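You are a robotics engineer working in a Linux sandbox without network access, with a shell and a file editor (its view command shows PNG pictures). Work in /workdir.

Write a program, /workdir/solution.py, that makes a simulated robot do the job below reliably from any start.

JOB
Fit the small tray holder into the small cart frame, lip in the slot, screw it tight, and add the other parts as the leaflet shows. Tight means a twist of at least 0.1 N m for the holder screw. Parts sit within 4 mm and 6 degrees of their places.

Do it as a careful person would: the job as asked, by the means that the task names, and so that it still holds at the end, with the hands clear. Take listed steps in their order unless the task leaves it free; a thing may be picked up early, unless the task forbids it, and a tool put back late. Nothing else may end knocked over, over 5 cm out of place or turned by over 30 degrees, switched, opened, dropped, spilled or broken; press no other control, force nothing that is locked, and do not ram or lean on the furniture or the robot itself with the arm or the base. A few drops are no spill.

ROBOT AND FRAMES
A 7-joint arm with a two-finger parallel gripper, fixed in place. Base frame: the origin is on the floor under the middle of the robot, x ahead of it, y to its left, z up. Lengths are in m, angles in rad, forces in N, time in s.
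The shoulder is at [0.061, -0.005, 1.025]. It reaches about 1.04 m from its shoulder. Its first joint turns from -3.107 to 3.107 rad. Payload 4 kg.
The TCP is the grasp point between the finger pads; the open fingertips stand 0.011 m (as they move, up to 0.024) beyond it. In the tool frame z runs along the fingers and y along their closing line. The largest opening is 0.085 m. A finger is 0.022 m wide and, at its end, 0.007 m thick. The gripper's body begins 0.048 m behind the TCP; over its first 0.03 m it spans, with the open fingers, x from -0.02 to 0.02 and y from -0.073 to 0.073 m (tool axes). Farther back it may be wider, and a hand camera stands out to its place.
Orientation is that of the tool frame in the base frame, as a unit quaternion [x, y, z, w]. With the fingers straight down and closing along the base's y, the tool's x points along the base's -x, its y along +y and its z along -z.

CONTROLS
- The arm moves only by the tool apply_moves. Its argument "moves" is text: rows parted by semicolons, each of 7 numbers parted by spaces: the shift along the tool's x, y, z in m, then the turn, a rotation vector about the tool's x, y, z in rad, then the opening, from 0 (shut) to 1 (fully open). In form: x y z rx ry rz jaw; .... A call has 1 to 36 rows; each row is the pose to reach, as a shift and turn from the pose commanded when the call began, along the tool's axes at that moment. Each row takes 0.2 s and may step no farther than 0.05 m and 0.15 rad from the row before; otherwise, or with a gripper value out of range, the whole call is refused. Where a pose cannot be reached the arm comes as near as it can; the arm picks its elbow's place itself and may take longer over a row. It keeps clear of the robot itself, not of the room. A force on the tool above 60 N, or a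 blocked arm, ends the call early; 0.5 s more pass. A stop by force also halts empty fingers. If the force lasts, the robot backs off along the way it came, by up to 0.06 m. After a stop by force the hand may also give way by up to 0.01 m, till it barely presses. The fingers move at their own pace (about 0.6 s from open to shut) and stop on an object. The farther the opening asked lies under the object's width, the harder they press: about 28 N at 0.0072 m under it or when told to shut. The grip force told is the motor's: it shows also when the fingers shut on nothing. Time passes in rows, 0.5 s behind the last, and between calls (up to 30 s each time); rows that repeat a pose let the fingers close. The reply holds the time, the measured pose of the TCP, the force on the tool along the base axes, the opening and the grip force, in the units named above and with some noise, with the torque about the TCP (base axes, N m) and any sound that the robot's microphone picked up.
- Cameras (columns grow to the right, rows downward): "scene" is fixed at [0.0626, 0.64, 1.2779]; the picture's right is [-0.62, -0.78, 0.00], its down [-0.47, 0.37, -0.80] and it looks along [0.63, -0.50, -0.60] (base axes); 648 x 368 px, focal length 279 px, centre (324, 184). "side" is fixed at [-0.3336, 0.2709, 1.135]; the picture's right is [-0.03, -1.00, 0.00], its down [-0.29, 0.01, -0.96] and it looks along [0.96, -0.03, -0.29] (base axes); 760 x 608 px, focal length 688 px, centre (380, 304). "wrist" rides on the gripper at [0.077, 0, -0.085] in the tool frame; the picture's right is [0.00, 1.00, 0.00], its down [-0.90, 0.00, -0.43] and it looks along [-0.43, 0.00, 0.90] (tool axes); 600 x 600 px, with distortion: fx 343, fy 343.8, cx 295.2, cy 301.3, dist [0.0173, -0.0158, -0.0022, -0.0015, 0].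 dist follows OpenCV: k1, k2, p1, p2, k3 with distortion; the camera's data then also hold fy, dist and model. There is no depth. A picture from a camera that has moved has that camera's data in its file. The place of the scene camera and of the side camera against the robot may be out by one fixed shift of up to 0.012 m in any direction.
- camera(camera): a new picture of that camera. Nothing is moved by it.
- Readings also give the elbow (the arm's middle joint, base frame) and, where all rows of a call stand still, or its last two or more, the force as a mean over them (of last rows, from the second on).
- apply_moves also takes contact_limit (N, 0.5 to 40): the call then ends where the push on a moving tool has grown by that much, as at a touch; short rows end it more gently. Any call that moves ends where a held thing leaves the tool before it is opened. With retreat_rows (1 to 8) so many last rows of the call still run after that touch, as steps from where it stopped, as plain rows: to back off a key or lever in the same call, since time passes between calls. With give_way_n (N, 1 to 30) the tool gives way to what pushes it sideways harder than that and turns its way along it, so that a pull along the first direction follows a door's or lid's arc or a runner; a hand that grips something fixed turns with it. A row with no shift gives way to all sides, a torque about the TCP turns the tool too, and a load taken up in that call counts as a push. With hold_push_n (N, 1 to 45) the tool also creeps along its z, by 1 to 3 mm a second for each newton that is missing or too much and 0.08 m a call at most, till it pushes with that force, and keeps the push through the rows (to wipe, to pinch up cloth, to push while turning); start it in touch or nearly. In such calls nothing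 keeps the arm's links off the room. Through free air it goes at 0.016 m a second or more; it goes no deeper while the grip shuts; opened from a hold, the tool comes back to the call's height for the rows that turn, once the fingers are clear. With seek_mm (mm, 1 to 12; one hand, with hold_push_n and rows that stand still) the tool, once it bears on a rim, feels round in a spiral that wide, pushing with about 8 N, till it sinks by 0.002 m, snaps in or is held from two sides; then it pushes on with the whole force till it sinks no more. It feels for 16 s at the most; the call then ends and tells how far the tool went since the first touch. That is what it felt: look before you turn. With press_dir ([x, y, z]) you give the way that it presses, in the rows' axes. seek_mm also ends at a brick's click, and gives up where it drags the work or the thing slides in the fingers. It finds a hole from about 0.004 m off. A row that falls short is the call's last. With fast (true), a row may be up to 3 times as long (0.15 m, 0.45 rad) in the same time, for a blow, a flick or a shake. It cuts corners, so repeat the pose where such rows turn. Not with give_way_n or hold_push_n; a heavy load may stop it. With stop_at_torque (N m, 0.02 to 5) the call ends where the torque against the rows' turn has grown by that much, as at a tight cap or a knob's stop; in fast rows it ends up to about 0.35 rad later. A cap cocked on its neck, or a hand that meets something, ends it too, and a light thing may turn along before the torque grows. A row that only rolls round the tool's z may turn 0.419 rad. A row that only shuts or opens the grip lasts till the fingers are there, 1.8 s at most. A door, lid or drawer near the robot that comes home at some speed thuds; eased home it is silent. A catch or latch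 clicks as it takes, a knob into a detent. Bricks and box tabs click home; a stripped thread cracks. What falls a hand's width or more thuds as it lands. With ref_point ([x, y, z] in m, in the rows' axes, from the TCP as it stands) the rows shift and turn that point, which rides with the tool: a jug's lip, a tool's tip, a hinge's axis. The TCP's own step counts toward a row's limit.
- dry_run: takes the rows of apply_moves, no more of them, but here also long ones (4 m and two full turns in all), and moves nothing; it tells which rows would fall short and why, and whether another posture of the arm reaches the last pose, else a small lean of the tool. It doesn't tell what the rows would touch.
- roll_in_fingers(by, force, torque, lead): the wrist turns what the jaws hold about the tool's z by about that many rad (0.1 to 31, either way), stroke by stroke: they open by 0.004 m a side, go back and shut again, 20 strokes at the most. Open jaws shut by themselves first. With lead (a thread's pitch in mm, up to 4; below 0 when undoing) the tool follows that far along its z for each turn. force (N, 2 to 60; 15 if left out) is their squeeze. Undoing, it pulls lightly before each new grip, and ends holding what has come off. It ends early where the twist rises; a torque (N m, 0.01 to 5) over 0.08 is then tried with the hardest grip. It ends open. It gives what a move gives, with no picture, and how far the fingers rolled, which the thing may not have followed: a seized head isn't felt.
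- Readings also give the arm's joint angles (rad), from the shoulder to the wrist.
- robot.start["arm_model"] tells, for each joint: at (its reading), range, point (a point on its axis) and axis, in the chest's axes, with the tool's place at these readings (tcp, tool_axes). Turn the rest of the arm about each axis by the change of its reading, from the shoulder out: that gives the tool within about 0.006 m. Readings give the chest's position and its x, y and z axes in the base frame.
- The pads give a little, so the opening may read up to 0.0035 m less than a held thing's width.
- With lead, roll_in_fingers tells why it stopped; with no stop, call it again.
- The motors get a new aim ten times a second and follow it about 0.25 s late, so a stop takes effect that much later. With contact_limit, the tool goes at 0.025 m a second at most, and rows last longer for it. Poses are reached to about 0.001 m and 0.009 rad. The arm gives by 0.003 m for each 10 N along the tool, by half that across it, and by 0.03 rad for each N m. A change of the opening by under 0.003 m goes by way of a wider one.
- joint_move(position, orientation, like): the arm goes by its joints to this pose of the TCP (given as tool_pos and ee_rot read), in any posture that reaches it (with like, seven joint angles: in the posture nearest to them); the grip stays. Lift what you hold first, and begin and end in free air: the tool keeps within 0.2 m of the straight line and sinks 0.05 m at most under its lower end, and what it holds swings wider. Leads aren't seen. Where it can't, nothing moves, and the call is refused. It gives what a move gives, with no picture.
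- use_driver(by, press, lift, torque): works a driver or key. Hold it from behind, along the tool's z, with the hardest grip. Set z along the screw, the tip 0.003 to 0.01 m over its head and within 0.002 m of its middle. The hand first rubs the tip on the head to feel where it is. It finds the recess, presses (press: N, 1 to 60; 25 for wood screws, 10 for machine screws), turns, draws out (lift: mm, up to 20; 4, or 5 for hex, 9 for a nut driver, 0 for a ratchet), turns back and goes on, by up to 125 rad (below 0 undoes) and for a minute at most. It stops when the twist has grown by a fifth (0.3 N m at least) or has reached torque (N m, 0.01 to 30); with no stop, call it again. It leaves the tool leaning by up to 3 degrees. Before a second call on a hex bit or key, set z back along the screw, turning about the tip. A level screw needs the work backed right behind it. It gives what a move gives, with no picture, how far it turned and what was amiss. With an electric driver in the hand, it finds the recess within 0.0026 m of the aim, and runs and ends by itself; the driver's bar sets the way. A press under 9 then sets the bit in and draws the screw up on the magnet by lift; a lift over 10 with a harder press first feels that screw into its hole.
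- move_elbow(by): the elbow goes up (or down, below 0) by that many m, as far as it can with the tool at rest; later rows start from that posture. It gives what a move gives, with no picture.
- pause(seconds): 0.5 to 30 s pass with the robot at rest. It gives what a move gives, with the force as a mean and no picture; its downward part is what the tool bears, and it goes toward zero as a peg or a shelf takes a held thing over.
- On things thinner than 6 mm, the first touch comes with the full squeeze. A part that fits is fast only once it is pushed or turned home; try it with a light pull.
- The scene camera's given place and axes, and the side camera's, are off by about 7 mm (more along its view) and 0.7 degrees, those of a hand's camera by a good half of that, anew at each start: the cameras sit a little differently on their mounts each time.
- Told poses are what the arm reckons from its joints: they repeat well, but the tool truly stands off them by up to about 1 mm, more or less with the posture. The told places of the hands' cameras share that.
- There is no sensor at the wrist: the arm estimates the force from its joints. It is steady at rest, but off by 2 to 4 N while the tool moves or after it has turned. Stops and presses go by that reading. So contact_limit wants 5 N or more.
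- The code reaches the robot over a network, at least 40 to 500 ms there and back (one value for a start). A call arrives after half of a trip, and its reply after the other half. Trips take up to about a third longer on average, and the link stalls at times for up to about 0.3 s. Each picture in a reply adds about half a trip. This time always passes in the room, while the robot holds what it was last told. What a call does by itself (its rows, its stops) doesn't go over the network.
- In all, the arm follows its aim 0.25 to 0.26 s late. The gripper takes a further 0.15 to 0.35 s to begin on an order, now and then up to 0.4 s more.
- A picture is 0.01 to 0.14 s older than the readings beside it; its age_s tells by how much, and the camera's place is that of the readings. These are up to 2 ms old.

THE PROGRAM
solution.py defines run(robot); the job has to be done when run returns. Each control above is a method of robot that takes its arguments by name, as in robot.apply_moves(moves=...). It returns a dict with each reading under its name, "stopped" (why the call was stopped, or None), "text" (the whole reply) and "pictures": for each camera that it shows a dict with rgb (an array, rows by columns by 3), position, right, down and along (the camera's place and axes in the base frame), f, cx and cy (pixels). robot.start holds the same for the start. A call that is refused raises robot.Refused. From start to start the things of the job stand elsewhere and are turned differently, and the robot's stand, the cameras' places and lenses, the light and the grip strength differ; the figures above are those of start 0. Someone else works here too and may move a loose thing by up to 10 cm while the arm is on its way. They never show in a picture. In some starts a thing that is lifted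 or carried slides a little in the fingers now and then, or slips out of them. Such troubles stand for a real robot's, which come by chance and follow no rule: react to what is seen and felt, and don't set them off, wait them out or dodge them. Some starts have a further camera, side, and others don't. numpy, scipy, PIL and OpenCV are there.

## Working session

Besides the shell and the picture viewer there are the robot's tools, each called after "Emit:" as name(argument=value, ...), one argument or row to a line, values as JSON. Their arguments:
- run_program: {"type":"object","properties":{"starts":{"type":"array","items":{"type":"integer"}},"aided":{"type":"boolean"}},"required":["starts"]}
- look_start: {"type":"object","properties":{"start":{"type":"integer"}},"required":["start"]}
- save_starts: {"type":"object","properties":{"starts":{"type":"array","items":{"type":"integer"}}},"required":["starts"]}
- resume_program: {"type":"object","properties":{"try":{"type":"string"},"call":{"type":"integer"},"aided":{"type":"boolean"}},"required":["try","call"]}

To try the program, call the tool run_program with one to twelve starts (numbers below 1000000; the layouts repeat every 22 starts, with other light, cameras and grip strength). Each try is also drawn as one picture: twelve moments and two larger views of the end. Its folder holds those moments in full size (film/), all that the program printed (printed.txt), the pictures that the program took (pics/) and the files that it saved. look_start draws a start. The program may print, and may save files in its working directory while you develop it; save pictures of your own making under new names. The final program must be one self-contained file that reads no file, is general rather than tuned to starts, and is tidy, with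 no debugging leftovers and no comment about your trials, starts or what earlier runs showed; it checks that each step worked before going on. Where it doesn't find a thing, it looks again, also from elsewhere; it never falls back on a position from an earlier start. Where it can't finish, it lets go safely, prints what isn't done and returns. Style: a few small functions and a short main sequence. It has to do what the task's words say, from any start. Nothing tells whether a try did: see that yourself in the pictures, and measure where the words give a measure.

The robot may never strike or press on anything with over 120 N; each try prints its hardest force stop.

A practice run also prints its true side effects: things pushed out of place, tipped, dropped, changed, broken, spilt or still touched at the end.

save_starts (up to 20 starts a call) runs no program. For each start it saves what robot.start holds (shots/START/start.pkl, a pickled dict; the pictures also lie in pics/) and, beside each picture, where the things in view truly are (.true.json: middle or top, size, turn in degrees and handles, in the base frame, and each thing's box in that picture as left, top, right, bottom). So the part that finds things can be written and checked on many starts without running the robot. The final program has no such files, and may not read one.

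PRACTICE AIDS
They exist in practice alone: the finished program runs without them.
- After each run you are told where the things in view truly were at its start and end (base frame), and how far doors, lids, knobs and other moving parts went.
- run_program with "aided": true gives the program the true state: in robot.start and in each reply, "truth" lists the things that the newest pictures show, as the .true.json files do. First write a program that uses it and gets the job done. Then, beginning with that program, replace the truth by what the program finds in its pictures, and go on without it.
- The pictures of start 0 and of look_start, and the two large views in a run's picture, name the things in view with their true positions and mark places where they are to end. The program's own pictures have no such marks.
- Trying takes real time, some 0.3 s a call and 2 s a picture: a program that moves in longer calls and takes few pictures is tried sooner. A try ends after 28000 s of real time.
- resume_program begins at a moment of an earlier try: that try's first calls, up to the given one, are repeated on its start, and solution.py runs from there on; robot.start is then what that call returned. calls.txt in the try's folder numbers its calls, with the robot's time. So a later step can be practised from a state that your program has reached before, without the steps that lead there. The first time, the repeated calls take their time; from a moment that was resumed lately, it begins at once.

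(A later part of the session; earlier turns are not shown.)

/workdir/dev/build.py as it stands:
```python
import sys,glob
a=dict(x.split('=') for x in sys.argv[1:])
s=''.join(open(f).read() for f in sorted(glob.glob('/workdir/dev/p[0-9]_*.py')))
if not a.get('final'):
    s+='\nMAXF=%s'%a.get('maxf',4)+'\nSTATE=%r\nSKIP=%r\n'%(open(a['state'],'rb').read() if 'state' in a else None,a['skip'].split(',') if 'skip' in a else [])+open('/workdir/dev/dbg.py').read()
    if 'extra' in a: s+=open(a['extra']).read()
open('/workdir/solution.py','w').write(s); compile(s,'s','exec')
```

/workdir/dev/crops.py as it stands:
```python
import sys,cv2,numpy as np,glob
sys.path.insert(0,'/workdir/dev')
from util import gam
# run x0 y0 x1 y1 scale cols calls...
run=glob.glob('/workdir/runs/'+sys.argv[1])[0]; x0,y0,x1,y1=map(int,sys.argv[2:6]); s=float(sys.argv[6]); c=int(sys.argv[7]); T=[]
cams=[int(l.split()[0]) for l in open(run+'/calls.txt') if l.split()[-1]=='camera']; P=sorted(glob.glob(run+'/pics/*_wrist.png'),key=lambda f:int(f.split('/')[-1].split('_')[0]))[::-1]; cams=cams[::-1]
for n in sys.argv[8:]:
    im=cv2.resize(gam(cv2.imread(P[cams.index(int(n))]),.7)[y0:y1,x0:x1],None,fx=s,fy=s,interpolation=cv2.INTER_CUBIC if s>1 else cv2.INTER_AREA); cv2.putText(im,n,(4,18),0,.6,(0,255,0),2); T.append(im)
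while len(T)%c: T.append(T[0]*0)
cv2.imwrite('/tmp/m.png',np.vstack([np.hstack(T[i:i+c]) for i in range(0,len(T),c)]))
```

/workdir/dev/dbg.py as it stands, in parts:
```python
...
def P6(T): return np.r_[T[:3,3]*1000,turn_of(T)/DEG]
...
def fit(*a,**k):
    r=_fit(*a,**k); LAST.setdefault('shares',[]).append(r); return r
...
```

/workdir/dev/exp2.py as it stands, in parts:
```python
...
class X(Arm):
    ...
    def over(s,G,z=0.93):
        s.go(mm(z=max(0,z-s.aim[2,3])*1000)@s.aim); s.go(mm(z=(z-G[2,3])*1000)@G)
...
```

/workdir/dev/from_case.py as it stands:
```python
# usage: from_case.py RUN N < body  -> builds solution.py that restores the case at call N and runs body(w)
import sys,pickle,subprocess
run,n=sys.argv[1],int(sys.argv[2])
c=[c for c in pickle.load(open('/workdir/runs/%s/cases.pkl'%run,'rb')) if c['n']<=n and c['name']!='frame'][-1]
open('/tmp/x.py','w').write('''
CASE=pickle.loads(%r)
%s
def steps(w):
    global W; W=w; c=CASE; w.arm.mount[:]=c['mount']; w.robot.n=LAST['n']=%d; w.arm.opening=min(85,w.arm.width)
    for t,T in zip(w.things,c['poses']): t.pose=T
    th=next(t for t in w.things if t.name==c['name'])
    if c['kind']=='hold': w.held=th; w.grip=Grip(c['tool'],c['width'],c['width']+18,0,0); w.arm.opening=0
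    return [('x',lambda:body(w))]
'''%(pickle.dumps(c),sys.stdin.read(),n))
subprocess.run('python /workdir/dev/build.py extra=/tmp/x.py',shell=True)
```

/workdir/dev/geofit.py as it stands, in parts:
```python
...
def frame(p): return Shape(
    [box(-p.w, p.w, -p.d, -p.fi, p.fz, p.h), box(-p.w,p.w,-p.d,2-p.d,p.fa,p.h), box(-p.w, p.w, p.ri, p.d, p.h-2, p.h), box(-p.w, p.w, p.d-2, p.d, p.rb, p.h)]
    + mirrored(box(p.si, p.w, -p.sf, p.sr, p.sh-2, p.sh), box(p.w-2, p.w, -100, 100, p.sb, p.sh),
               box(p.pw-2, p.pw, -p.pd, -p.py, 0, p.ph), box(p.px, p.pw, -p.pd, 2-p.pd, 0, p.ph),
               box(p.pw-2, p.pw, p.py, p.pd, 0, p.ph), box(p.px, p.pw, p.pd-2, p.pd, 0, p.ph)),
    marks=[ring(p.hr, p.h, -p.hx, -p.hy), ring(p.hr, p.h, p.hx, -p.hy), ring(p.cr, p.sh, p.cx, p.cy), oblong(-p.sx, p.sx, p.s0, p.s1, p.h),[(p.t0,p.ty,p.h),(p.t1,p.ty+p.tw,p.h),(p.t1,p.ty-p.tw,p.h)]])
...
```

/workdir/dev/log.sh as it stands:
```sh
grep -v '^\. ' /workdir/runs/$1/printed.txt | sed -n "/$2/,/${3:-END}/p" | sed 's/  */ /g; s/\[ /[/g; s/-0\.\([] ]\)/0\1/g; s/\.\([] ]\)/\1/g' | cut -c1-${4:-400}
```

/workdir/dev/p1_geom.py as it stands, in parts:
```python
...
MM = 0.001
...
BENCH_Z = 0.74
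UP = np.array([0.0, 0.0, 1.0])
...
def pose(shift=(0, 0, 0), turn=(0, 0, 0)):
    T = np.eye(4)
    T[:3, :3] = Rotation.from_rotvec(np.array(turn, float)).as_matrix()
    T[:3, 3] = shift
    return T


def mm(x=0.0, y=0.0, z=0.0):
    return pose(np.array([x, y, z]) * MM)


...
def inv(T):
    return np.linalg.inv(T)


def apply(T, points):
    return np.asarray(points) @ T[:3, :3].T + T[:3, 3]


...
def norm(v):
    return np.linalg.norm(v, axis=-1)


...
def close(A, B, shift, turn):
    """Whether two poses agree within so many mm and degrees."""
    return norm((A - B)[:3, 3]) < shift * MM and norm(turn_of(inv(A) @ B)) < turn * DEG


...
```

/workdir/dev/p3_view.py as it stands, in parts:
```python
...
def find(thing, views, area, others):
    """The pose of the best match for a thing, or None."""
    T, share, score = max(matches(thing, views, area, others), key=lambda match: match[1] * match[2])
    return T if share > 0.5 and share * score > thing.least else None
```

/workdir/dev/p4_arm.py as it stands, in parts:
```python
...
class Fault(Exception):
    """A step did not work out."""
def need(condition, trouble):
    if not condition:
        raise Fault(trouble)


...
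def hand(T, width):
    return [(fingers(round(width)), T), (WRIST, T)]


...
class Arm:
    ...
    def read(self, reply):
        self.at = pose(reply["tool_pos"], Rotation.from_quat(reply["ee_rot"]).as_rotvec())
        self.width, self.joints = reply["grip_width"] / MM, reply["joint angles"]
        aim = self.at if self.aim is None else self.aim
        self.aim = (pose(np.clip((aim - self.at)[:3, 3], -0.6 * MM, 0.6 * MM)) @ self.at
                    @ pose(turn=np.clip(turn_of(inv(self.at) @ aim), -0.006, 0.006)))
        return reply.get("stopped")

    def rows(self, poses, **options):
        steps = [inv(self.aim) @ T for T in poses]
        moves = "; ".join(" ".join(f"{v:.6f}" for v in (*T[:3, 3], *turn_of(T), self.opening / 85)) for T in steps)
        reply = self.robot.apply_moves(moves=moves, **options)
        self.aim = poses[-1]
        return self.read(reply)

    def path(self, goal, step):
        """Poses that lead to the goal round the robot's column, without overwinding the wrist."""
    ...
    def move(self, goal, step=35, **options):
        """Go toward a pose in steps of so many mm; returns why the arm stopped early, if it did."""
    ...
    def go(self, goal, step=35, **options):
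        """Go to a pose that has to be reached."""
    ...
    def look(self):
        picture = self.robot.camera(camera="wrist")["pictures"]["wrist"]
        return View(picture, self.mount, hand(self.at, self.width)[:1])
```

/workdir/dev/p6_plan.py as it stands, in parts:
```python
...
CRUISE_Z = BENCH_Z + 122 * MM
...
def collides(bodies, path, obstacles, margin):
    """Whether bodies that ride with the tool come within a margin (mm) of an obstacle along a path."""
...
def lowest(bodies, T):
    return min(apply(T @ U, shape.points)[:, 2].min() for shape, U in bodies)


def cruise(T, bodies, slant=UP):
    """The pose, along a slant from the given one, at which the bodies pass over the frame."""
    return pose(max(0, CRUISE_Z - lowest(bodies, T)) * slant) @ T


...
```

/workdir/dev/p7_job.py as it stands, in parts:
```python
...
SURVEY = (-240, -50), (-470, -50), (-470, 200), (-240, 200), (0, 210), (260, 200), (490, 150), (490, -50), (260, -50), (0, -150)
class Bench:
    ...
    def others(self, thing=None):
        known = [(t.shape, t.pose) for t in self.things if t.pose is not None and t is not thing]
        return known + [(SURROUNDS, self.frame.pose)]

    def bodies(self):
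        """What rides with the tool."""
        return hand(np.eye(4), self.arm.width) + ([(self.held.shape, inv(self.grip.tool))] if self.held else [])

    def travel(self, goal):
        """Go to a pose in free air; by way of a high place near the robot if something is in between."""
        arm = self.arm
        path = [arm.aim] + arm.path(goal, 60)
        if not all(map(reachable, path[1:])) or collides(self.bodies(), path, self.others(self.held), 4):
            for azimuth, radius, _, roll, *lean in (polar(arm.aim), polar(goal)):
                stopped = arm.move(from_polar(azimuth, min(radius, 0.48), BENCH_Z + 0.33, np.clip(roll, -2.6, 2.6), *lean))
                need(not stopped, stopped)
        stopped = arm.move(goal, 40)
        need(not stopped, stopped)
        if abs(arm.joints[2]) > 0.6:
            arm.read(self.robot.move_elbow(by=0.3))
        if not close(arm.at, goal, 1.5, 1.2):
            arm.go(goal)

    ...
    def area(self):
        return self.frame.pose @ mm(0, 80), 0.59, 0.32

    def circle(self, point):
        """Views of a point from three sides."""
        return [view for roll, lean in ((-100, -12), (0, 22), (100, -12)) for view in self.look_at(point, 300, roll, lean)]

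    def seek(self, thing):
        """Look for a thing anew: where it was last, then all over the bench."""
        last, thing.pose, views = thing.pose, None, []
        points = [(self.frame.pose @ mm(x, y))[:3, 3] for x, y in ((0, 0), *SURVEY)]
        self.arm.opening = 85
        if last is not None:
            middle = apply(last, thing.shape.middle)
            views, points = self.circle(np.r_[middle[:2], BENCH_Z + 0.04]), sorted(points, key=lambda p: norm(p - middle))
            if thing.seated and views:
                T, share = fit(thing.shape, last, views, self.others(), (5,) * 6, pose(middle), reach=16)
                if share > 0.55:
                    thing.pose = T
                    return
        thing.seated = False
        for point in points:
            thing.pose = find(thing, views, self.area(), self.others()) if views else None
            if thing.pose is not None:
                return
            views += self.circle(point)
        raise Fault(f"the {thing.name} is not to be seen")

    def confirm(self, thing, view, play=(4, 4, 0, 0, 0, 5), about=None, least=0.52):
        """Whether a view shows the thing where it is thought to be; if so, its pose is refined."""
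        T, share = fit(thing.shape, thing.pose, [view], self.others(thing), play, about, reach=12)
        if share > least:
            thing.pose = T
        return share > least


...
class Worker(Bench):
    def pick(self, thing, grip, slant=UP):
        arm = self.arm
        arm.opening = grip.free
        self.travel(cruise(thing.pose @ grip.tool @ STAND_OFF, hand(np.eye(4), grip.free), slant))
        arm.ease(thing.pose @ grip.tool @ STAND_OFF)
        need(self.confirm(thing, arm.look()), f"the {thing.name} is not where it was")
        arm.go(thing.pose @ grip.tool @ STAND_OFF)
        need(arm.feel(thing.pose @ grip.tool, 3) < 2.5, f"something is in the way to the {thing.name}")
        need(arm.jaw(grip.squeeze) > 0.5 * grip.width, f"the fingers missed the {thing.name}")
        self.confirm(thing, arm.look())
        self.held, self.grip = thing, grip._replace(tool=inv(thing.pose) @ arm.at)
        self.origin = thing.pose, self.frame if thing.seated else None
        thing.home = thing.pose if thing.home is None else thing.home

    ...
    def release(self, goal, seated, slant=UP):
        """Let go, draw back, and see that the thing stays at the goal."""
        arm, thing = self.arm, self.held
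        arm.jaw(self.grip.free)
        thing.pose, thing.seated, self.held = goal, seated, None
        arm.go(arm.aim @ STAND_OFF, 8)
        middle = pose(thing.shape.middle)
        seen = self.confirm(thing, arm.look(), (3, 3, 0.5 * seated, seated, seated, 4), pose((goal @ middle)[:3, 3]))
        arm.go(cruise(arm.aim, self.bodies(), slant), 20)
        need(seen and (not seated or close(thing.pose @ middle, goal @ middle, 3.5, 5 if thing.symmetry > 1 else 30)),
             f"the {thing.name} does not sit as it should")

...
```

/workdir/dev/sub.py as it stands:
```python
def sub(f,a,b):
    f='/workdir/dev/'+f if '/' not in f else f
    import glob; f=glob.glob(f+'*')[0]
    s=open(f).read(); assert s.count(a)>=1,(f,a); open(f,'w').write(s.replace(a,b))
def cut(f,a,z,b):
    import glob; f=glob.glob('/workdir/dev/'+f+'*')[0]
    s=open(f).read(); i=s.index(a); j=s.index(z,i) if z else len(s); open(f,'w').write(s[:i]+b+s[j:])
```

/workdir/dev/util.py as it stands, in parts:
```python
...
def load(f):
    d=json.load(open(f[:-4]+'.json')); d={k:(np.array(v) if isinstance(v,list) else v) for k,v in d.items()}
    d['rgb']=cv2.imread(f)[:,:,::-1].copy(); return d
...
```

```bash
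cd /workdir; python - <<'E'
exec(open('/workdir/dev/sub.py').read())
sub('p7_',"""        if not all(map(reachable, path[1:])) or collides(self.bodies(), path, self.others(self.held), 4):""",
"""        bodies = self.bodies() + hand(np.eye(4), arm.opening)[:self.held is None]
        if not all(map(reachable, path[1:])) or collides(bodies, path, self.others(self.held), 7):""")
sub('p6_','''def cruise(T, bodies, slant=UP):
    """The pose, along a slant from the given one, at which the bodies pass over the frame."""
    return pose(max(0, CRUISE_Z - lowest(bodies, T)) * slant) @ T''','''def cruise(T, bodies, slant=UP, over=None):
    """The pose, along a slant from the given one, at which the bodies pass over the frame, and over a thing."""
    level = max(CRUISE_Z, apply(over.pose, over.shape.points)[:, 2].max() + 20 * MM if over else 0)
    return pose(max(0, level - lowest(bodies, T)) * slant) @ T''')
sub('p7_',"hand(np.eye(4), grip.free), slant))","hand(np.eye(4), grip.free), slant, thing))")
sub('p7_',"""        arm.go(cruise(arm.aim, self.bodies(), slant), 20)
        need(seen and (not seated or close(thing.pose @ middle, goal @ middle, 3.5, 5 if thing.symmetry > 1 else 30)),
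             f"the {thing.name} does not sit as it should")""","""        arm.go(cruise(arm.aim, self.bodies(), slant, thing), 20)
        slack = (3.5, 5) if seated and thing.symmetry > 1 else (7, 30)
        need(seen and close(thing.pose @ middle, goal @ middle, *slack), f"the {thing.name} does not sit as it should")""")
cut('p7_',"    def seek(self","    def confirm",'''    def seek(self, thing):
        """Look for a thing anew: where it was last, then all over the bench."""
        points = [(self.frame.pose @ mm(x, y))[:3, 3] for x, y in ((0, 0), *SURVEY)]
        if thing.pose is not None:
            middle = apply(thing.pose, thing.shape.middle)
            points = [np.r_[middle[:2], BENCH_Z + 0.04]] + sorted(points, key=lambda point: norm(point - middle))
        self.arm.opening, others, views = 85, self.others(thing), []
        for point in points:
            views += self.circle(point)
            if views and thing.seated:
                T, share = fit(thing.shape, thing.pose, views, others, (5,) * 6, pose(middle), reach=16)
                thing.seated = share > 0.55
            if views and (thing.seated or (T := find(thing, views, self.area(), others)) is not None):
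                thing.pose = T
                return
        raise Fault(f"the {thing.name} is not to be seen")

''')
E
python - <<'E'
import pickle
st=pickle.load(open('/workdir/runs/036_start13/state_209.pkl','rb')); st['n']=203; pickle.dump(st,open('/tmp/s203.pkl','wb'))
E
python dev/build.py state=/tmp/s203.pkl maxf=2
```

```text
(no output)
```

Emit:
resume_program(
  try="036_start13",
  call=203,
  aided=true,
)

```text
start 13: the program ran to its end; ended at 1006 s after 140 calls; force stops 0; side effects: none; picture: runs/038_start13/film.png
truly, at the start (base frame, m): small tray holder middle [0.429, 0.17, 0.769], turned -99.0 degrees; grease cup middle [0.39, -0.352, 0.755], turned 111.0 degrees; foil insert middle [0.388, -0.53, 0.756], turned 151.0 degrees; small drip tray middle [0.628, -0.449, 0.763], turned 37.0 degrees; drain strainer middle [0.696, 0.019, 0.754], turned 121.0 degrees; holder screw middle [0.499, -0.063, 0.751], turned -177.0 degrees; holder screw middle [0.572, 0.08, 0.751], turned 92.0 degrees; hose clip middle [0.683, 0.283, 0.757], turned 109.0 degrees; cross screwdriver middle [0.467, 0.324, 0.755], turned -10.0 degrees
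truly, at the end (base frame, m): small tray holder middle [0.527, -0.106, 0.816], turned -90.0 degrees; grease cup middle [0.53, -0.107, 0.776], turned 90.0 degrees; foil insert middle [0.53, -0.107, 0.779], turned 90.0 degrees; small drip tray middle [0.531, -0.106, 0.83], turned -90.0 degrees; drain strainer middle [0.531, -0.107, 0.816], turned 94.0 degrees; holder screw middle [0.43, -0.048, 0.82], turned 80.0 degrees; holder screw middle [0.43, -0.164, 0.82], turned 23.0 degrees; hose clip middle [0.529, -0.212, 0.835], turned -91.0 degrees; grease catcher leaflet middle [0.854, -0.17, 0.873], turned -90.0 degrees
                                                                                                                                                                                                                                                                                                                                                                                                                                                                                                                                                                                                                                                                                                                                                                                                                                                                                                                                                                                                                                                                                                                                                                                                                                                                                                                                                                                                                                                                                                                                                                                                                                                                                                                                                                                                                                           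                                                                                                                                                                                                                                                                                                                                                                                                                                                                                                                                                                                                                                                                                                                                 
END calls 343 cpu 6 []
```

```bash
cd /workdir; sh dev/log.sh 038_start13 "== put the screwd" END 170 | grep -v "move_elbow"
```

```text
== put the screwdriver back @203 t=0 cpu=1
 @0 pick screwdriver [103.2 -1.8 -0.8] y-58 t2.6 roll/lean [55 2 -29] w 33
 @208 confirm screwdriver 0.67 moved [1.3 0.2 0 -0.2 0.1 -4.5] [104.1 -2.8 -0.8] y-62 t2.6 TRUE d[-2 5.3 0.8] t89
 @212 confirm screwdriver 0.75 moved [0 0.5 0 0.1 -0.1 4.3] [104.5 -2.6 -0.8] y-58 t2.6 TRUE d[-2.1 5.1 0.8] t89
 w 32.0 f 36.7
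 @214 place [-410 37.3 4.7] y-102 t86.5 roll/lean [-59 5 60]
 @219 hold screwdriver w32.0 ['0.60', '0.88', '0.67', '0.51', '0.57'] [0.4 0 0.1 0 -0.1 0 ] USED [-0.1 0.3 2.6 0.3 0.1 -0.9] TRUE d[1.3 1.7 5 ] t13
 @221 hold screwdriver w32.0 ['0.86', '0.87', '0.81', '0.58', '0.69'] [0.2 -0.3 0.1 -0.1 -0.1 0 ] TRUE d[0.4 1.7 5.1] t12
 release at [-410.2 37.6 5.4] y-102 t86.6
 @227 confirm screwdriver 0.87 moved [0 -0.2 -0.1 -1 0 0.1] [-410.2 37.5 4.7] y-101 t86.5 TRUE d[1.3 1.4 4 ] t22
== hang in the cup @228 t=802 cpu=1
 @228 pick grease cup [245.9 -138.3 0 ] y21 t0.0 roll/lean [-22 0 0] w 48
 @231 confirm grease cup 0.94 moved [-0.1 0.4 0 0 0 -0.2] [245.7 -138 0 ] y21 t0.0 TRUE d[0.6 0.2 0 ] t0
 @235 confirm grease cup 0.50 moved [-1.4 0.2 0 0 0 -0.2] [245.7 -138 0 ] y21 t0.0 TRUE d[0.6 1.2 1 ] t0
 w 56.0 f 0.2
 @237 place [-0.1 1.9 20.5] y0 t0.1 roll/lean [-78 0 0]
 @239 hold grease cup w56.0 ['0.20', '0.90', '0.54', '0.27', '0.19'] [-0.3 0 0.1 0 -0.2 0 ] USED [0 0.3 2.2 0.3 -0.4 -0.5] TRUE d[0.9 1.2 0 ] t0
 @241 hold grease cup w56.0 ['0.76', '0.96', '0.41', '0.21', '0.48'] [-0.3 0.1 0 0 -0.2 0.1] USED [-1.1 0.5 -0.8 -0.4 0.3 0.4] TRUE d[1.5 0.4 0.3] t0
 @241 confirm tray holder 0.51 moved [-0.1 0.3 0 0 0 0 ] [0 1.9 47.3] y0 t0.1 TRUE d[0.1 0.7 0 ] t0
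 release at [-0.7 2.2 20.9] y0 t0.2
 @246 confirm grease cup 0.90 moved [0.1 0.2 -0.1 -0.7 -0.4 0.2] [0 2.1 20.5] y0 t0.7 TRUE d[1.2 -0.2 0.5] t0
== lay in the foil insert @247 t=838 cpu=2
 @247 pick foil insert [423.7 -139.8 0 ] y61 t0.0 roll/lean [29 0 0] w 43
 @250 confirm foil insert 0.83 moved [-0.3 0.1 0 0 0 0.1] [423.5 -140 0 ] y61 t0.0 TRUE d[0.8 0.5 -0.5] t0
 @254 confirm foil insert 0.57 moved [-0.9 0.3 0 0 0 -0.3] [422.8 -140.7 0 ] y61 t0.0 TRUE d[0.5 1.1 1.5] t0
 w 49.2 f 0.1
 @256 place [-0.1 1.9 22 ] y0 t0.1 roll/lean [-78 0 0]
 @258 hold foil insert w49.2 ['0.49', '0.94', '0.65', '0.17', '0.39'] [0 0.1 0.2 0 0.1 0.1] USED [0.7 -0.3 1.6 0.1 0.1 0.3] TRUE d[0.6 0.3 -0.6] t0
 @260 hold foil insert w49.2 ['0.90', '0.90', '0.62', '0.33', '0.40'] [0.1 0.1 -0.2 0 0 0 ] TRUE d[0.9 0.1 -0.9] t0
 @260 confirm tray holder 0.61 moved [0.1 -0.2 0 0 0 0.1] [0.1 1.7 47.3] y0 t0.1 TRUE d[0 0.9 0 ] t0
 release at [0.4 2 22.7] y-0 t0.2
 @265 confirm foil insert 0.89 moved [0.2 -0.1 0.1 0 -0.2 0.2] [0.2 1.6 22.2] y0 t0.1 TRUE d[1 0.5 0.3] t0
== lay on the drip tray @266 t=874 cpu=3
 @266 pick drip tray [342.3 99.3 0 ] y127 t0.0 roll/lean [-9 0 0] w 1.5
 @269 confirm drip tray 0.95 moved [0.4 -0.1 0 0 0 -0.1] [342.1 99.7 0 ] y127 t0.0 TRUE d[0.9 0.6 0.4] t0
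 @273 confirm drip tray 0.89 moved [0 0.2 0 0 0 -0.1] [342 99.6 0 ] y127 t0.0 TRUE d[1.1 0.8 0.4] t0
 w 1.6 f 29.9
 release at [341.6 99.9 1.5] y97 t0.3
 @280 confirm drip tray 0.92 moved [0.2 0.8 0 0 0 0.3] [341.5 99.4 0 ] y97 t0.0 TRUE d[0.6 0 0.4] t0
 @281 pick drip tray [341.5 99.4 0 ] y97 t0.0 roll/lean [49 0 20] w 12
 @284 confirm drip tray 0.85 moved [-0.5 -0.2 0 0 0 0 ] [341.8 98.9 0 ] y97 t0.0 TRUE d[0.3 0.5 0.4] t0
 @288 confirm drip tray 0.86 moved [-0.2 0.9 0 0 0 -0.1] [340.9 98.6 0 ] y97 t0.0 TRUE d[1.2 0.8 0.4] t0
 w 12.4 f 36.0
 @290 place [0.1 1.7 66.2] y0 t0.1 roll/lean [-77 0 20]
 @292 hold drip tray w12.4 ['0.66', '0.90', '0.92', '0.34', '0.43'] [-0.1 -0.8 -0.6 -0.4 0.1 0 ] USED [-0.1 -1.2 -1.8 -0.4 0 0 ] TRUE d[1.3 0.2 1.2] t1
 @294 hold drip tray w12.4 ['0.92', '0.91', '0.92', '0.29', '0.43'] [0 0.1 0.1 0 0 0 ] TRUE d[1.3 0.5 1.4] t0
 @294 confirm tray holder 0.86 moved [-1.2 0.8 0 0 0 -0.1] [-1.1 2.5 47.3] y0 t0.1 TRUE d[1.2 0.1 0 ] t0
 release at [-0.3 2.2 66 ] y-0 t0.1
 @299 confirm drip tray 0.96 moved [0.4 0.2 -0.6 0 -0.3 -0.1] [-0.7 2.6 65.6] y-0 t0.2 TRUE d[0.9 0.5 1.8] t0
== put in the strainer @300 t=930 cpu=4
 @300 pick strainer [-125.7 167.2 0 ] y-2 t0.0 roll/lean [11 0 0] w 14
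 @303 confirm strainer 0.91 moved [0.1 0.1 0 0 0 0 ] [-125.6 167.3 0 ] y-2 t0.0 TRUE d[0.6 0.7 0 ] t0
 @307 confirm strainer 0.91 moved [-0.3 0.1 0 0 0 -1.5] [-125.9 167.4 0 ] y-4 t0.0 TRUE d[-0.1 0.5 0 ] t0
 w 13.6 f 35.8
 @309 place [-0.7 2.6 60.6] y-30 t0.2 roll/lean [-2 0 0]
 @311 hold strainer w13.6 ['0.58', '0.91', '0.92', '0.90', '0.90'] [-0.2 -0.2 0.1 0 0 0 ] USED [-0.1 -1.5 0.5 -2.7 -1.3 0.1] TRUE d[0.8 0.2 -0.4] t1
 @313 hold strainer w13.6 ['0.69', '0.82', '0.82', '0.83', '0.80'] [0.2 0 0 0 0 0 ] TRUE d[1.1 0.8 -0.4] t3
 @313 confirm drip tray 0.80 moved [0.6 -0.9 0 0 0 0.1] [-0.1 1.7 65.6] y0 t0.2 TRUE d[0.3 1.3 1.8] t0
 release at [0.2 3.6 62.2] y-30 t0.7
 @321 confirm strainer 0.99 moved [0.2 0.5 0.2 -0.8 -0.2 0.3] [0.4 2.1 60.8] y-30 t0.8 TRUE d[0.8 0.8 1.2] t0
== push in the hose clip @322 t=966 cpu=5
 @322 pick hose clip [-389.2 154.6 0 ] y21 t0.0 roll/lean [86 0 0] w 27.4
 @326 confirm hose clip 0.84 moved [0.3 0.1 0 0 0 -2.1] [-388.9 154.8 0 ] y19 t0.0 TRUE d[0 -0.1 -0.2] t0
 @330 confirm hose clip 0.63 moved [-0.1 -0.3 0 0 0 1.1] [-388.9 154.5 0 ] y20 t0.0 TRUE d[-0.1 0.2 0.8] t0
 w 28.0 f 36.4
 @332 place [106 0 75.4] y180 t0.0 roll/lean [-67 0 0]
 @335 hold hose clip w28.0 ['0.62', '0.78', '0.78', '0.52', '0.77'] [0.2 0.1 0.1 0 0 0 ] USED [1 0.3 -0.7 0 0.1 -0.9] TRUE d[1.4 0.8 0.7] t0
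 @337 hold hose clip w28.0 ['0.74', '0.75', '0.75', '0.75', '0.66'] [0 0 -0.1 0 0 0 ] TRUE d[1.6 0.1 0.9] t0
 @337 confirm frame 0.83 moved [-0.7 0.6 0 0 0 0 ] [0 0 0] y0 t0.0 
 release at [106.1 -0.1 76.4] y180 t0.2
 @342 confirm hose clip 0.70 moved [-0.8 0.6 1.4 0.3 2 -0.8] [106.8 -0.6 76.8] y179 t2.0 TRUE d[0.7 1 1 ] t0
END calls 343 cpu 6 []
```

View /workdir/runs/038_start13/film.png

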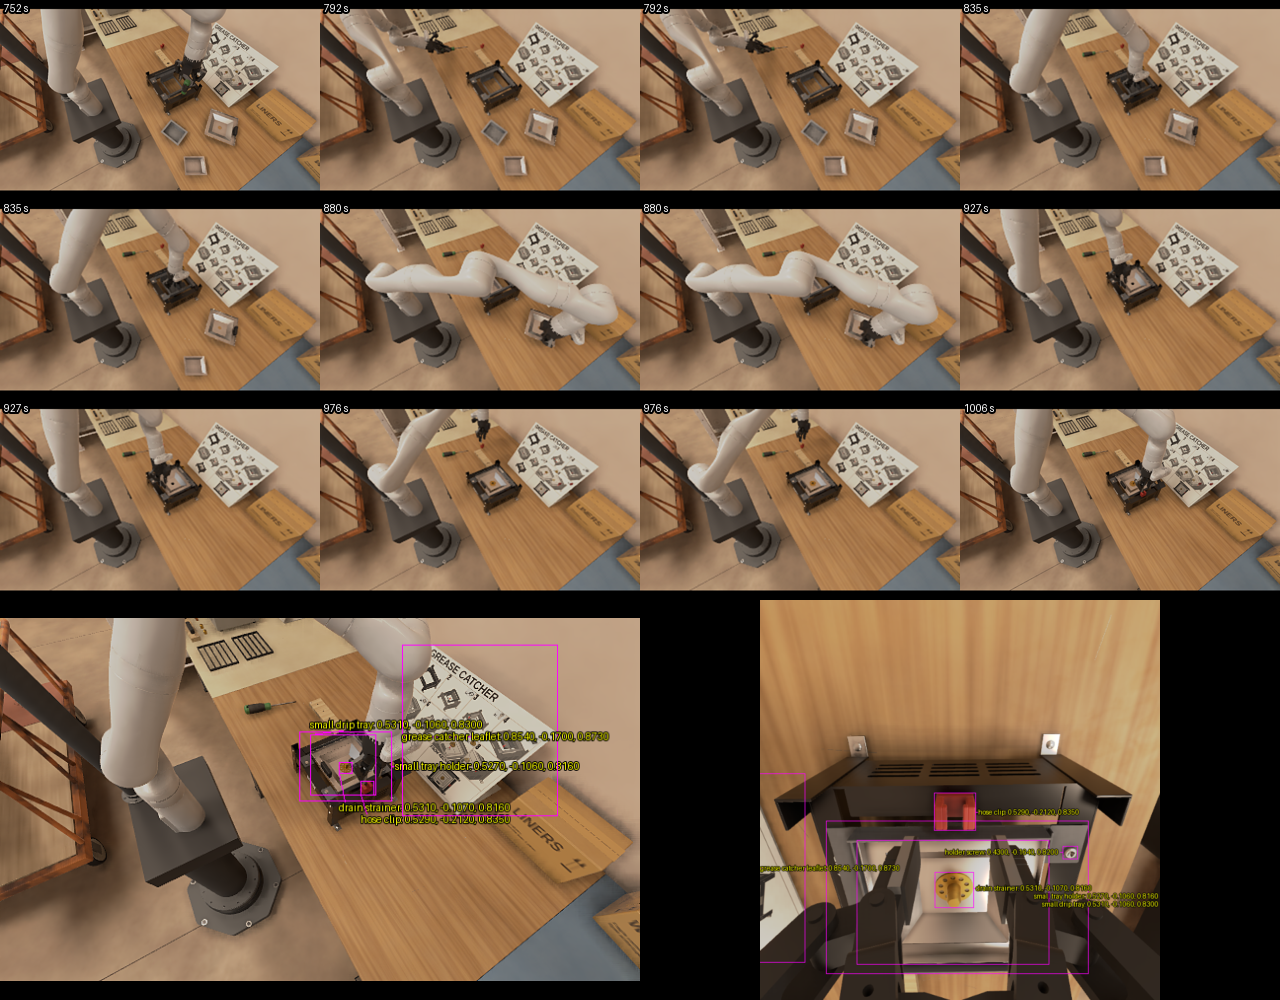

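```bash
cd /workdir; sed -n '337,343p' runs/038_start13/calls.txt; ls *.png dev/*.png /tmp/*.png 2>/dev/null | head -30; python dev/from_case.py 038_start13 339 <<'E'
def body(w):
    arm=w.arm
    def T(s): 
        t=LAST['text']; print(s,P6(inv(w.frame.pose)@arm.at)[:3],LAST['ft_force'],arm.width,t[t.index(']]')+2:][:300].replace('\n','|')); arm.look(); print('   ',[(t['yaw'],t['centre'],t['foot_top_z']) for t in LAST['truth'] if 'clip' in t['name']])
    T('start')
    for f in (8,15,25,35):
        arm.rows([arm.aim]*10,hold_push_n=f); T(f)
    arm.move(mm(z=4)@arm.aim,2); T('back')
    for i in range(3):
        arm.move(mm(z=4)@arm.aim,2); T('pull')
E
```

```text
337 996.8 s camera
338 998.2 s apply_moves
339 1001.0 s apply_moves
340 1002.2 s apply_moves
341 1004.2 s apply_moves
342 1004.4 s camera
343 1005.5 s apply_moves
/tmp/a.png
/tmp/m.png
/tmp/m1.png
/tmp/m2.png
/tmp/m3.png
```

Emit:
resume_program(
  try="038_start13",
  call=339,
  aided=true,
)

```text
start 13: the program ran to its end; ended at 1001 s after 0 calls; force stops 0; side effects: gc clip is still touched; picture: runs/039_start13/film.png
truly, at the start (base frame, m): small tray holder middle [0.429, 0.17, 0.769], turned -99.0 degrees; grease cup middle [0.39, -0.352, 0.755], turned 111.0 degrees; foil insert middle [0.388, -0.53, 0.756], turned 151.0 degrees; small drip tray middle [0.628, -0.449, 0.763], turned 37.0 degrees; drain strainer middle [0.696, 0.019, 0.754], turned 121.0 degrees; holder screw middle [0.499, -0.063, 0.751], turned -177.0 degrees; holder screw middle [0.572, 0.08, 0.751], turned 92.0 degrees; hose clip middle [0.683, 0.283, 0.757], turned 109.0 degrees; cross screwdriver middle [0.467, 0.324, 0.755], turned -10.0 degrees
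truly, at the end (base frame, m): small tray holder middle [0.527, -0.106, 0.816], turned -90.0 degrees; grease cup middle [0.53, -0.107, 0.776], turned 90.0 degrees; foil insert middle [0.53, -0.107, 0.779], turned 90.0 degrees; small drip tray middle [0.531, -0.106, 0.83], turned -90.0 degrees; drain strainer middle [0.531, -0.107, 0.816], turned 94.0 degrees; holder screw middle [0.43, -0.048, 0.82], turned 80.0 degrees; holder screw middle [0.43, -0.164, 0.82], turned 23.0 degrees; hose clip middle [0.529, -0.212, 0.835], turned -91.0 degrees; grease catcher leaflet middle [0.854, -0.17, 0.873], turned -90.0 degrees
                                                                                                                                                                                                                                                                                                                                                                                                                                                                                                                                                                                                                                                                                                                                                                                                                                                                                                                                                                                                                                                                                                                                                                                                                                                                                                                                                                                                                                                                                                                                                                                                                                                                                                                                                                                                                                           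                                                                                                                                                                                                                                                                                                                                                                                                                                                                                                                                                                                                                                                                                                                          
END calls 339 cpu 1 ['CRASH']
```

```bash
cd /workdir; sh dev/log.sh 039_start13 "." END 330
```

```text
 "solution.py", line 1197, in body
 T('start')
 File "solution.py", line 1196, in T
 t=LAST['text']; print(s,P6(inv(w.frame.pose)@arm.at)[:3],LAST['ft_force'],arm.width,t[t.index(']]')+2:][:300].replace('\n','|')); arm.look(); print(' ',[(t['yaw'],t['centre'],t['foot_top_z']) for t in LAST['truth'] if 'clip' in t['name']])
KeyError: 'text'
END calls 339 cpu 1 ['CRASH']
```

```bash
cd /workdir; sed -i "s/^    T('start')/    arm.rows([arm.aim]*2); T('start')/; s/t\[t.index(']\]')+2:\]/t[t.rindex(']]')+2:]/" solution.py; grep -n "T('start')\|rindex" solution.py | cut -c1-80; python dev/crops.py '030_start13' 0 0 600 600 1 2 3 6 9 $(grep camera runs/030_start13/calls.txt | sed -n 12p | cut -d' ' -f1)
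```

```text
1196:        t=LAST['text']; print(s,P6(inv(w.frame.pose)@arm.at)[:3],LAST['ft_f
1197:    arm.rows([arm.aim]*2); T('start')
```

Emit:
resume_program(
  try="038_start13",
  call=339,
  aided=true,
)

```text
start 13: the program ran to its end; ended at 1020 s after 18 calls; force stops 0; side effects: gc clip is still touched; picture: runs/040_start13/film.png
truly, at the start (base frame, m): small tray holder middle [0.429, 0.17, 0.769], turned -99.0 degrees; grease cup middle [0.39, -0.352, 0.755], turned 111.0 degrees; foil insert middle [0.388, -0.53, 0.756], turned 151.0 degrees; small drip tray middle [0.628, -0.449, 0.763], turned 37.0 degrees; drain strainer middle [0.696, 0.019, 0.754], turned 121.0 degrees; holder screw middle [0.499, -0.063, 0.751], turned -177.0 degrees; holder screw middle [0.572, 0.08, 0.751], turned 92.0 degrees; hose clip middle [0.683, 0.283, 0.757], turned 109.0 degrees; cross screwdriver middle [0.467, 0.324, 0.755], turned -10.0 degrees
truly, at the end (base frame, m): small tray holder middle [0.527, -0.106, 0.816], turned -90.0 degrees; small drip tray middle [0.531, -0.106, 0.83], turned -90.0 degrees; drain strainer middle [0.531, -0.107, 0.816], turned 94.0 degrees; holder screw middle [0.43, -0.048, 0.82], turned 80.0 degrees; holder screw middle [0.43, -0.164, 0.82], turned 23.0 degrees; hose clip middle [0.529, -0.212, 0.834], turned -90.0 degrees; grease catcher leaflet middle [0.854, -0.17, 0.873], turned -90.0 degrees
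                                                                                                                                                                                                                                                                                                                                                                                                                                                                                                                                                                                                                                                                                                                                                                                                                                                                                                                                                                                                                                                                                                                                                                                                                                                                                                                                                                                                                                                                                                                                                                                                                                                                                                                                                                                                                                                                                                                                                                                                                                                                                                                                                                                                                                                                                                                                                                                                                                                                                                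                                                                            
END calls 357 cpu 1 []
```

```bash
cd /workdir; sh dev/log.sh 040_start13 "." END 330; ls runs | head -8; ls runs/00[1-4]*/pics | head -40
```

```text
start [106.8 0.6 124.2] [-0.2, 0.8, 7.0] 28.0 
 [(-91.0, [0.529, -0.212, 0.835], [0.817, 0.852])]
 @342 apply_moves [106.8 1.1 123.3] [0.1, -0.5, 7.1] 0.028 {'heard': 'snap'}
8 [106.8 1.1 123.3] [0.1, -0.5, 7.1] 28.0 |heard: snap
 [(-91.0, [0.529, -0.212, 0.834], [0.816, 0.851])]
15 [106.7 1.1 123.3] [-0.9, 0.3, 13.7] 28.0 
 [(-91.0, [0.529, -0.212, 0.834], [0.816, 0.851])]
25 [106.7 1 123.3] [-3.7, 2.3, 23.3] 28.0 
 [(-91.0, [0.529, -0.212, 0.834], [0.816, 0.851])]
35 [106.7 1 123.2] [-8.0, 4.3, 34.4] 28.0 
 [(-90.0, [0.529, -0.212, 0.834], [0.816, 0.851])]
back [106.8 1 123.1] [-6.0, 3.7, 28.5] 28.0 
 [(-90.0, [0.529, -0.212, 0.834], [0.816, 0.851])]
pull [106.8 1 123.1] [-4.1, 2.5, 20.5] 28.0 
 [(-90.0, [0.529, -0.212, 0.834], [0.816, 0.851])]
pull [106.8 1 123.1] [-2.1, 1.7, 13.6] 28.0 
 [(-90.0, [0.529, -0.212, 0.834], [0.816, 0.851])]
pull [106.8 1 123.1] [-0.1, 0.8, 6.7] 28.0 
 [(-90.0, [0.529, -0.212, 0.834], [0.816, 0.851])]
END calls 357 cpu 1 []
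002_start1
004_start10
005_start10
006_start10
007_start10
008_start10
009_start10
010_start10
runs/002_start1/pics:
000_scene.json
000_scene.png
000_side.json
000_side.png
000_wrist.json
000_wrist.png

runs/004_start10/pics:
000_scene.json
000_scene.png
000_side.json
000_side.png
000_wrist.json
000_wrist.png
002_wrist.json
002_wrist.png
004_wrist.json
004_wrist.png
007_wrist.json
007_wrist.png
009_wrist.json
009_wrist.png
011_wrist.json
011_wrist.png
014_wrist.json
014_wrist.png
016_wrist.json
016_wrist.png
019_wrist.json
019_wrist.png
021_wrist.json
021_wrist.png
023_wrist.json
023_wrist.png
026_wrist.json
026_wrist.png
028_wrist.json
028_wrist.png
030_wrist.json
```

```bash
cd /workdir; python - <<'E'
import cv2,glob,numpy as np
F=sorted(glob.glob('runs/004_start10/pics/*wrist.png'))
ims=[cv2.putText(cv2.resize(cv2.imread(f),(150,150)),f[-13:-10],(2,12),0,.4,(0,255,0)) for f in F]
while len(ims)%8: ims.append(ims[0]*0)
cv2.imwrite('/tmp/m.png',np.vstack([np.hstack(ims[i:i+8]) for i in range(0,len(ims),8)]))
E
```

```text
(no output)
```

View /tmp/m.png

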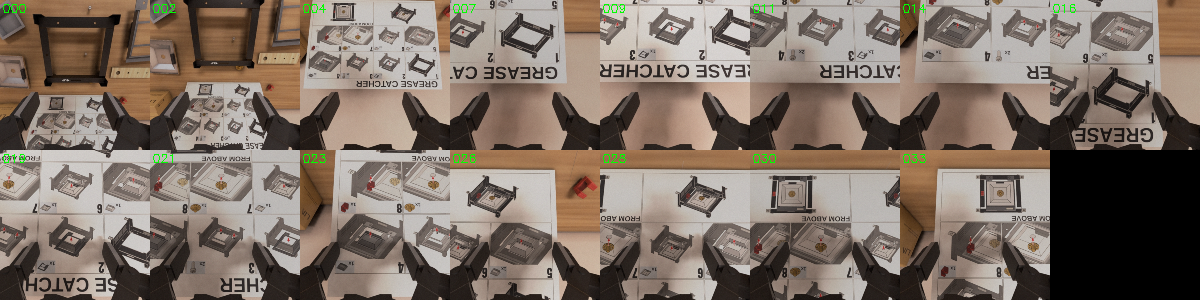

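```bash
cd /workdir; python - <<'E'
import cv2,glob,numpy as np
g=lambda n,y:cv2.resize(cv2.imread('runs/004_start10/pics/%s_wrist.png'%n)[:y][::-1,::-1],None,fx=1.5,fy=1.5,interpolation=cv2.INTER_CUBIC)
cv2.imwrite('/tmp/m.png',np.vstack([g('021',270),g('033',460)]))
E
```

```text
(no output)
```

View /tmp/m.png

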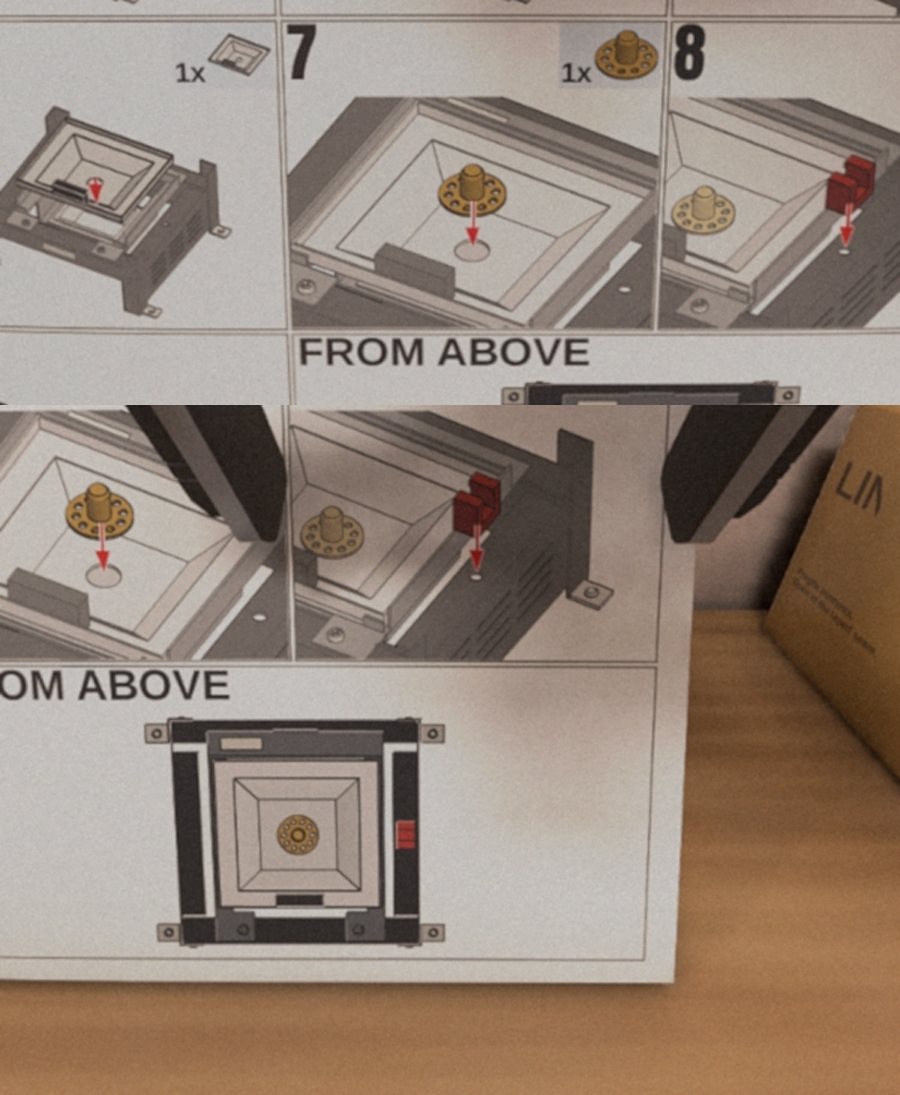

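```bash
cd /workdir; cat > /tmp/x.py <<'E'
_rel=Worker.release
def rel(w,goal,seated,*a):
    arm=w.arm; th=w.held
    def T(s): print('  >>',s,P6(inv(w.frame.pose)@arm.at)[:3],LAST['ft_force'],LAST['text'][LAST['text'].rindex(']]')+2:][:100].replace('\n','|'))
    if seated:
        A=arm.aim; arm.rows([A]*2); T('start'); C=[A]
        def to(d):
            arm.aim=C[0]; G=mm(z=d)@A; arm.rows([pose((G-C[0])[:3,3]*k)@C[0] for k in (.25,.5,.75,1,1,1)]); C[0]=G; T(d)
        for d in (-4,-8,-12,0) if 'cup' in th.name or 'foil' in th.name else (-3,-6,-9,0): to(d)
        if 'clip' in th.name:
            for d in (3,6,9,12,15,19,24): to(d); arm.look(); print([(t['centre']) for t in LAST['truth'] if 'clip' in t['name']])
    _rel(w,goal,seated,*a)
Worker.release=rel
E
python dev/build.py state=runs/038_start13/state_228.pkl maxf=1 extra=/tmp/x.py
```

```text
(no output)
```

Emit:
resume_program(
  try="038_start13",
  call=228,
  aided=true,
)

```text
start 13: the program ran to its end; ended at 1061 s after 152 calls; force stops 0; side effects: none; picture: runs/041_start13/film.png
truly, at the start (base frame, m): small tray holder middle [0.429, 0.17, 0.769], turned -99.0 degrees; grease cup middle [0.39, -0.352, 0.755], turned 111.0 degrees; foil insert middle [0.388, -0.53, 0.756], turned 151.0 degrees; small drip tray middle [0.628, -0.449, 0.763], turned 37.0 degrees; drain strainer middle [0.696, 0.019, 0.754], turned 121.0 degrees; holder screw middle [0.499, -0.063, 0.751], turned -177.0 degrees; holder screw middle [0.572, 0.08, 0.751], turned 92.0 degrees; hose clip middle [0.683, 0.283, 0.757], turned 109.0 degrees; cross screwdriver middle [0.467, 0.324, 0.755], turned -10.0 degrees
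truly, at the end (base frame, m): small tray holder middle [0.527, -0.106, 0.816], turned -90.0 degrees; grease cup middle [0.528, -0.105, 0.776], turned 90.0 degrees; foil insert middle [0.53, -0.106, 0.778], turned 90.0 degrees; small drip tray middle [0.53, -0.105, 0.83], turned -90.0 degrees; drain strainer middle [0.53, -0.105, 0.816], turned 89.0 degrees; holder screw middle [0.43, -0.048, 0.82], turned 80.0 degrees; holder screw middle [0.43, -0.164, 0.82], turned 23.0 degrees; hose clip middle [0.529, -0.212, 0.835], turned -90.0 degrees; grease catcher leaflet middle [0.854, -0.17, 0.873], turned -90.0 degrees
                                                                                                                                                                                                                                                                                                                                                                                                                                                                                                                                                                                                                                                                                                                                                                                                                                                                                                                                                                                                                                                                                                                                                                                                                                                                                                                                                                                                                                                                                                                                                                                                                                                                                                                                                                                                                                            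                                                                                                                                                                                                                                                                                                                                                                                                                                                                                                                                                                                                                                                                                                                                
END calls 380 cpu 7 []
```

```bash
cd /workdir; sh dev/log.sh 041_start13 "." END 150 | grep ">>\|==\|^\[\|FAULT\|END"
```

```text
== hang in the cup @228 t=0 cpu=1
 >> start [-0.4 1.9 47.7] [-0.1, -1.7, -0.2] 
 >> -4 [-0.3 2.1 47.4] [-1.9, -1.9, 5.1] 
 >> -8 [-0.7 3.6 45.5] [-1.1, -1.6, 8.5] 
 >> -12 [-0.4 4.4 41.6] [-0.4, 2.1, 9.9] 
 >> 0 [-0.8 2.1 47.6] [1.0, -0.6, -2.5] 
== lay in the foil insert @252 t=847 cpu=1
 >> start [0.5 1.8 51.3] [-0.1, -0.5, -1.4] 
 >> -4 [0.5 2.1 51 ] [-1.9, 0.5, 6.1] 
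 >> -8 [0.5 3.7 49.9] [-2.5, 0.6, 10.9] 
 >> -12 [0.6 6 47.2] [0.9, 1.7, 10.1] 
 >> 0 [0.3 1.7 50.4] [0.2, 1.9, -5.0] 
== lay on the drip tray @276 t=893 cpu=2
 >> start [-10 -66.8 126.7] [0.6, -1.6, 2.7] 
 >> -3 [-10.1 -66.7 126.6] [-0.5, -2.6, 5.9] 
 >> -6 [-10.1 -66.7 126.6] [-2.5, -1.5, 11.9] 
 >> -9 [-10.1 -66.6 126.5] [-5.0, -2.0, 19.5] 
 >> 0 [-10 -66.5 126.4] [-0.8, -2.0, -2.8] 
== put in the strainer @315 t=957 cpu=4
 >> start [-0.7 0.3 104.7] [0.0, -0.4, 3.7] 
 >> -3 [-0.8 1.1 104.1] [-1.1, -0.2, 8.0] 
 >> -6 [-0.7 1.1 104.1] [-3.0, 0.0, 13.3] 
 >> -9 [-0.7 1.2 104 ] [-4.9, 0.7, 18.5] 
 >> 0 [-0.8 1 104.1] [0.9, -0.9, 3.7] 
== push in the hose clip @340 t=999 cpu=5
 >> start [107.1 0.2 124.1] [2.2, 0.4, 2.8] 
 >> -3 [107.4 0.1 123.2] [1.0, 1.2, 8.3] |heard: snap
 >> -6 [107.3 0.1 123.2] [-0.3, 2.3, 13.0] 
 >> -9 [107.3 0.1 123.2] [-1.6, 3.8, 17.9] 
 >> 0 [107.3 0.1 123.2] [2.6, 1.8, 1.0] 
 >> 3 [107.2 0.1 123.2] [4.8, 1.7, -6.2] 
[[0.529, -0.212, 0.834]]
 >> 6 [107.2 -0.1 129.4] [3.2, -0.2, -1.2] |heard: pop
[[0.529, -0.212, 0.84]]
 >> 9 [106.8 -0.1 132.3] [1.6, 0.5, -2.4] 
[[0.529, -0.212, 0.842]]
 >> 12 [106.7 -0.1 134.9] [0.5, 2.2, -3.7] 
[[0.529, -0.212, 0.845]]
 >> 15 [106.8 -0.2 137.8] [3.3, 1.0, -3.1] 
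[[0.529, -0.212, 0.848]]
 >> 19 [107 0.1 141.7] [2.5, 1.1, -1.9] 
[[0.529, -0.212, 0.852]]
 >> 24 [106.8 0 147.2] [2.7, 1.7, -2.6] 
[[0.529, -0.212, 0.858]]
END calls 380 cpu 7 []
```

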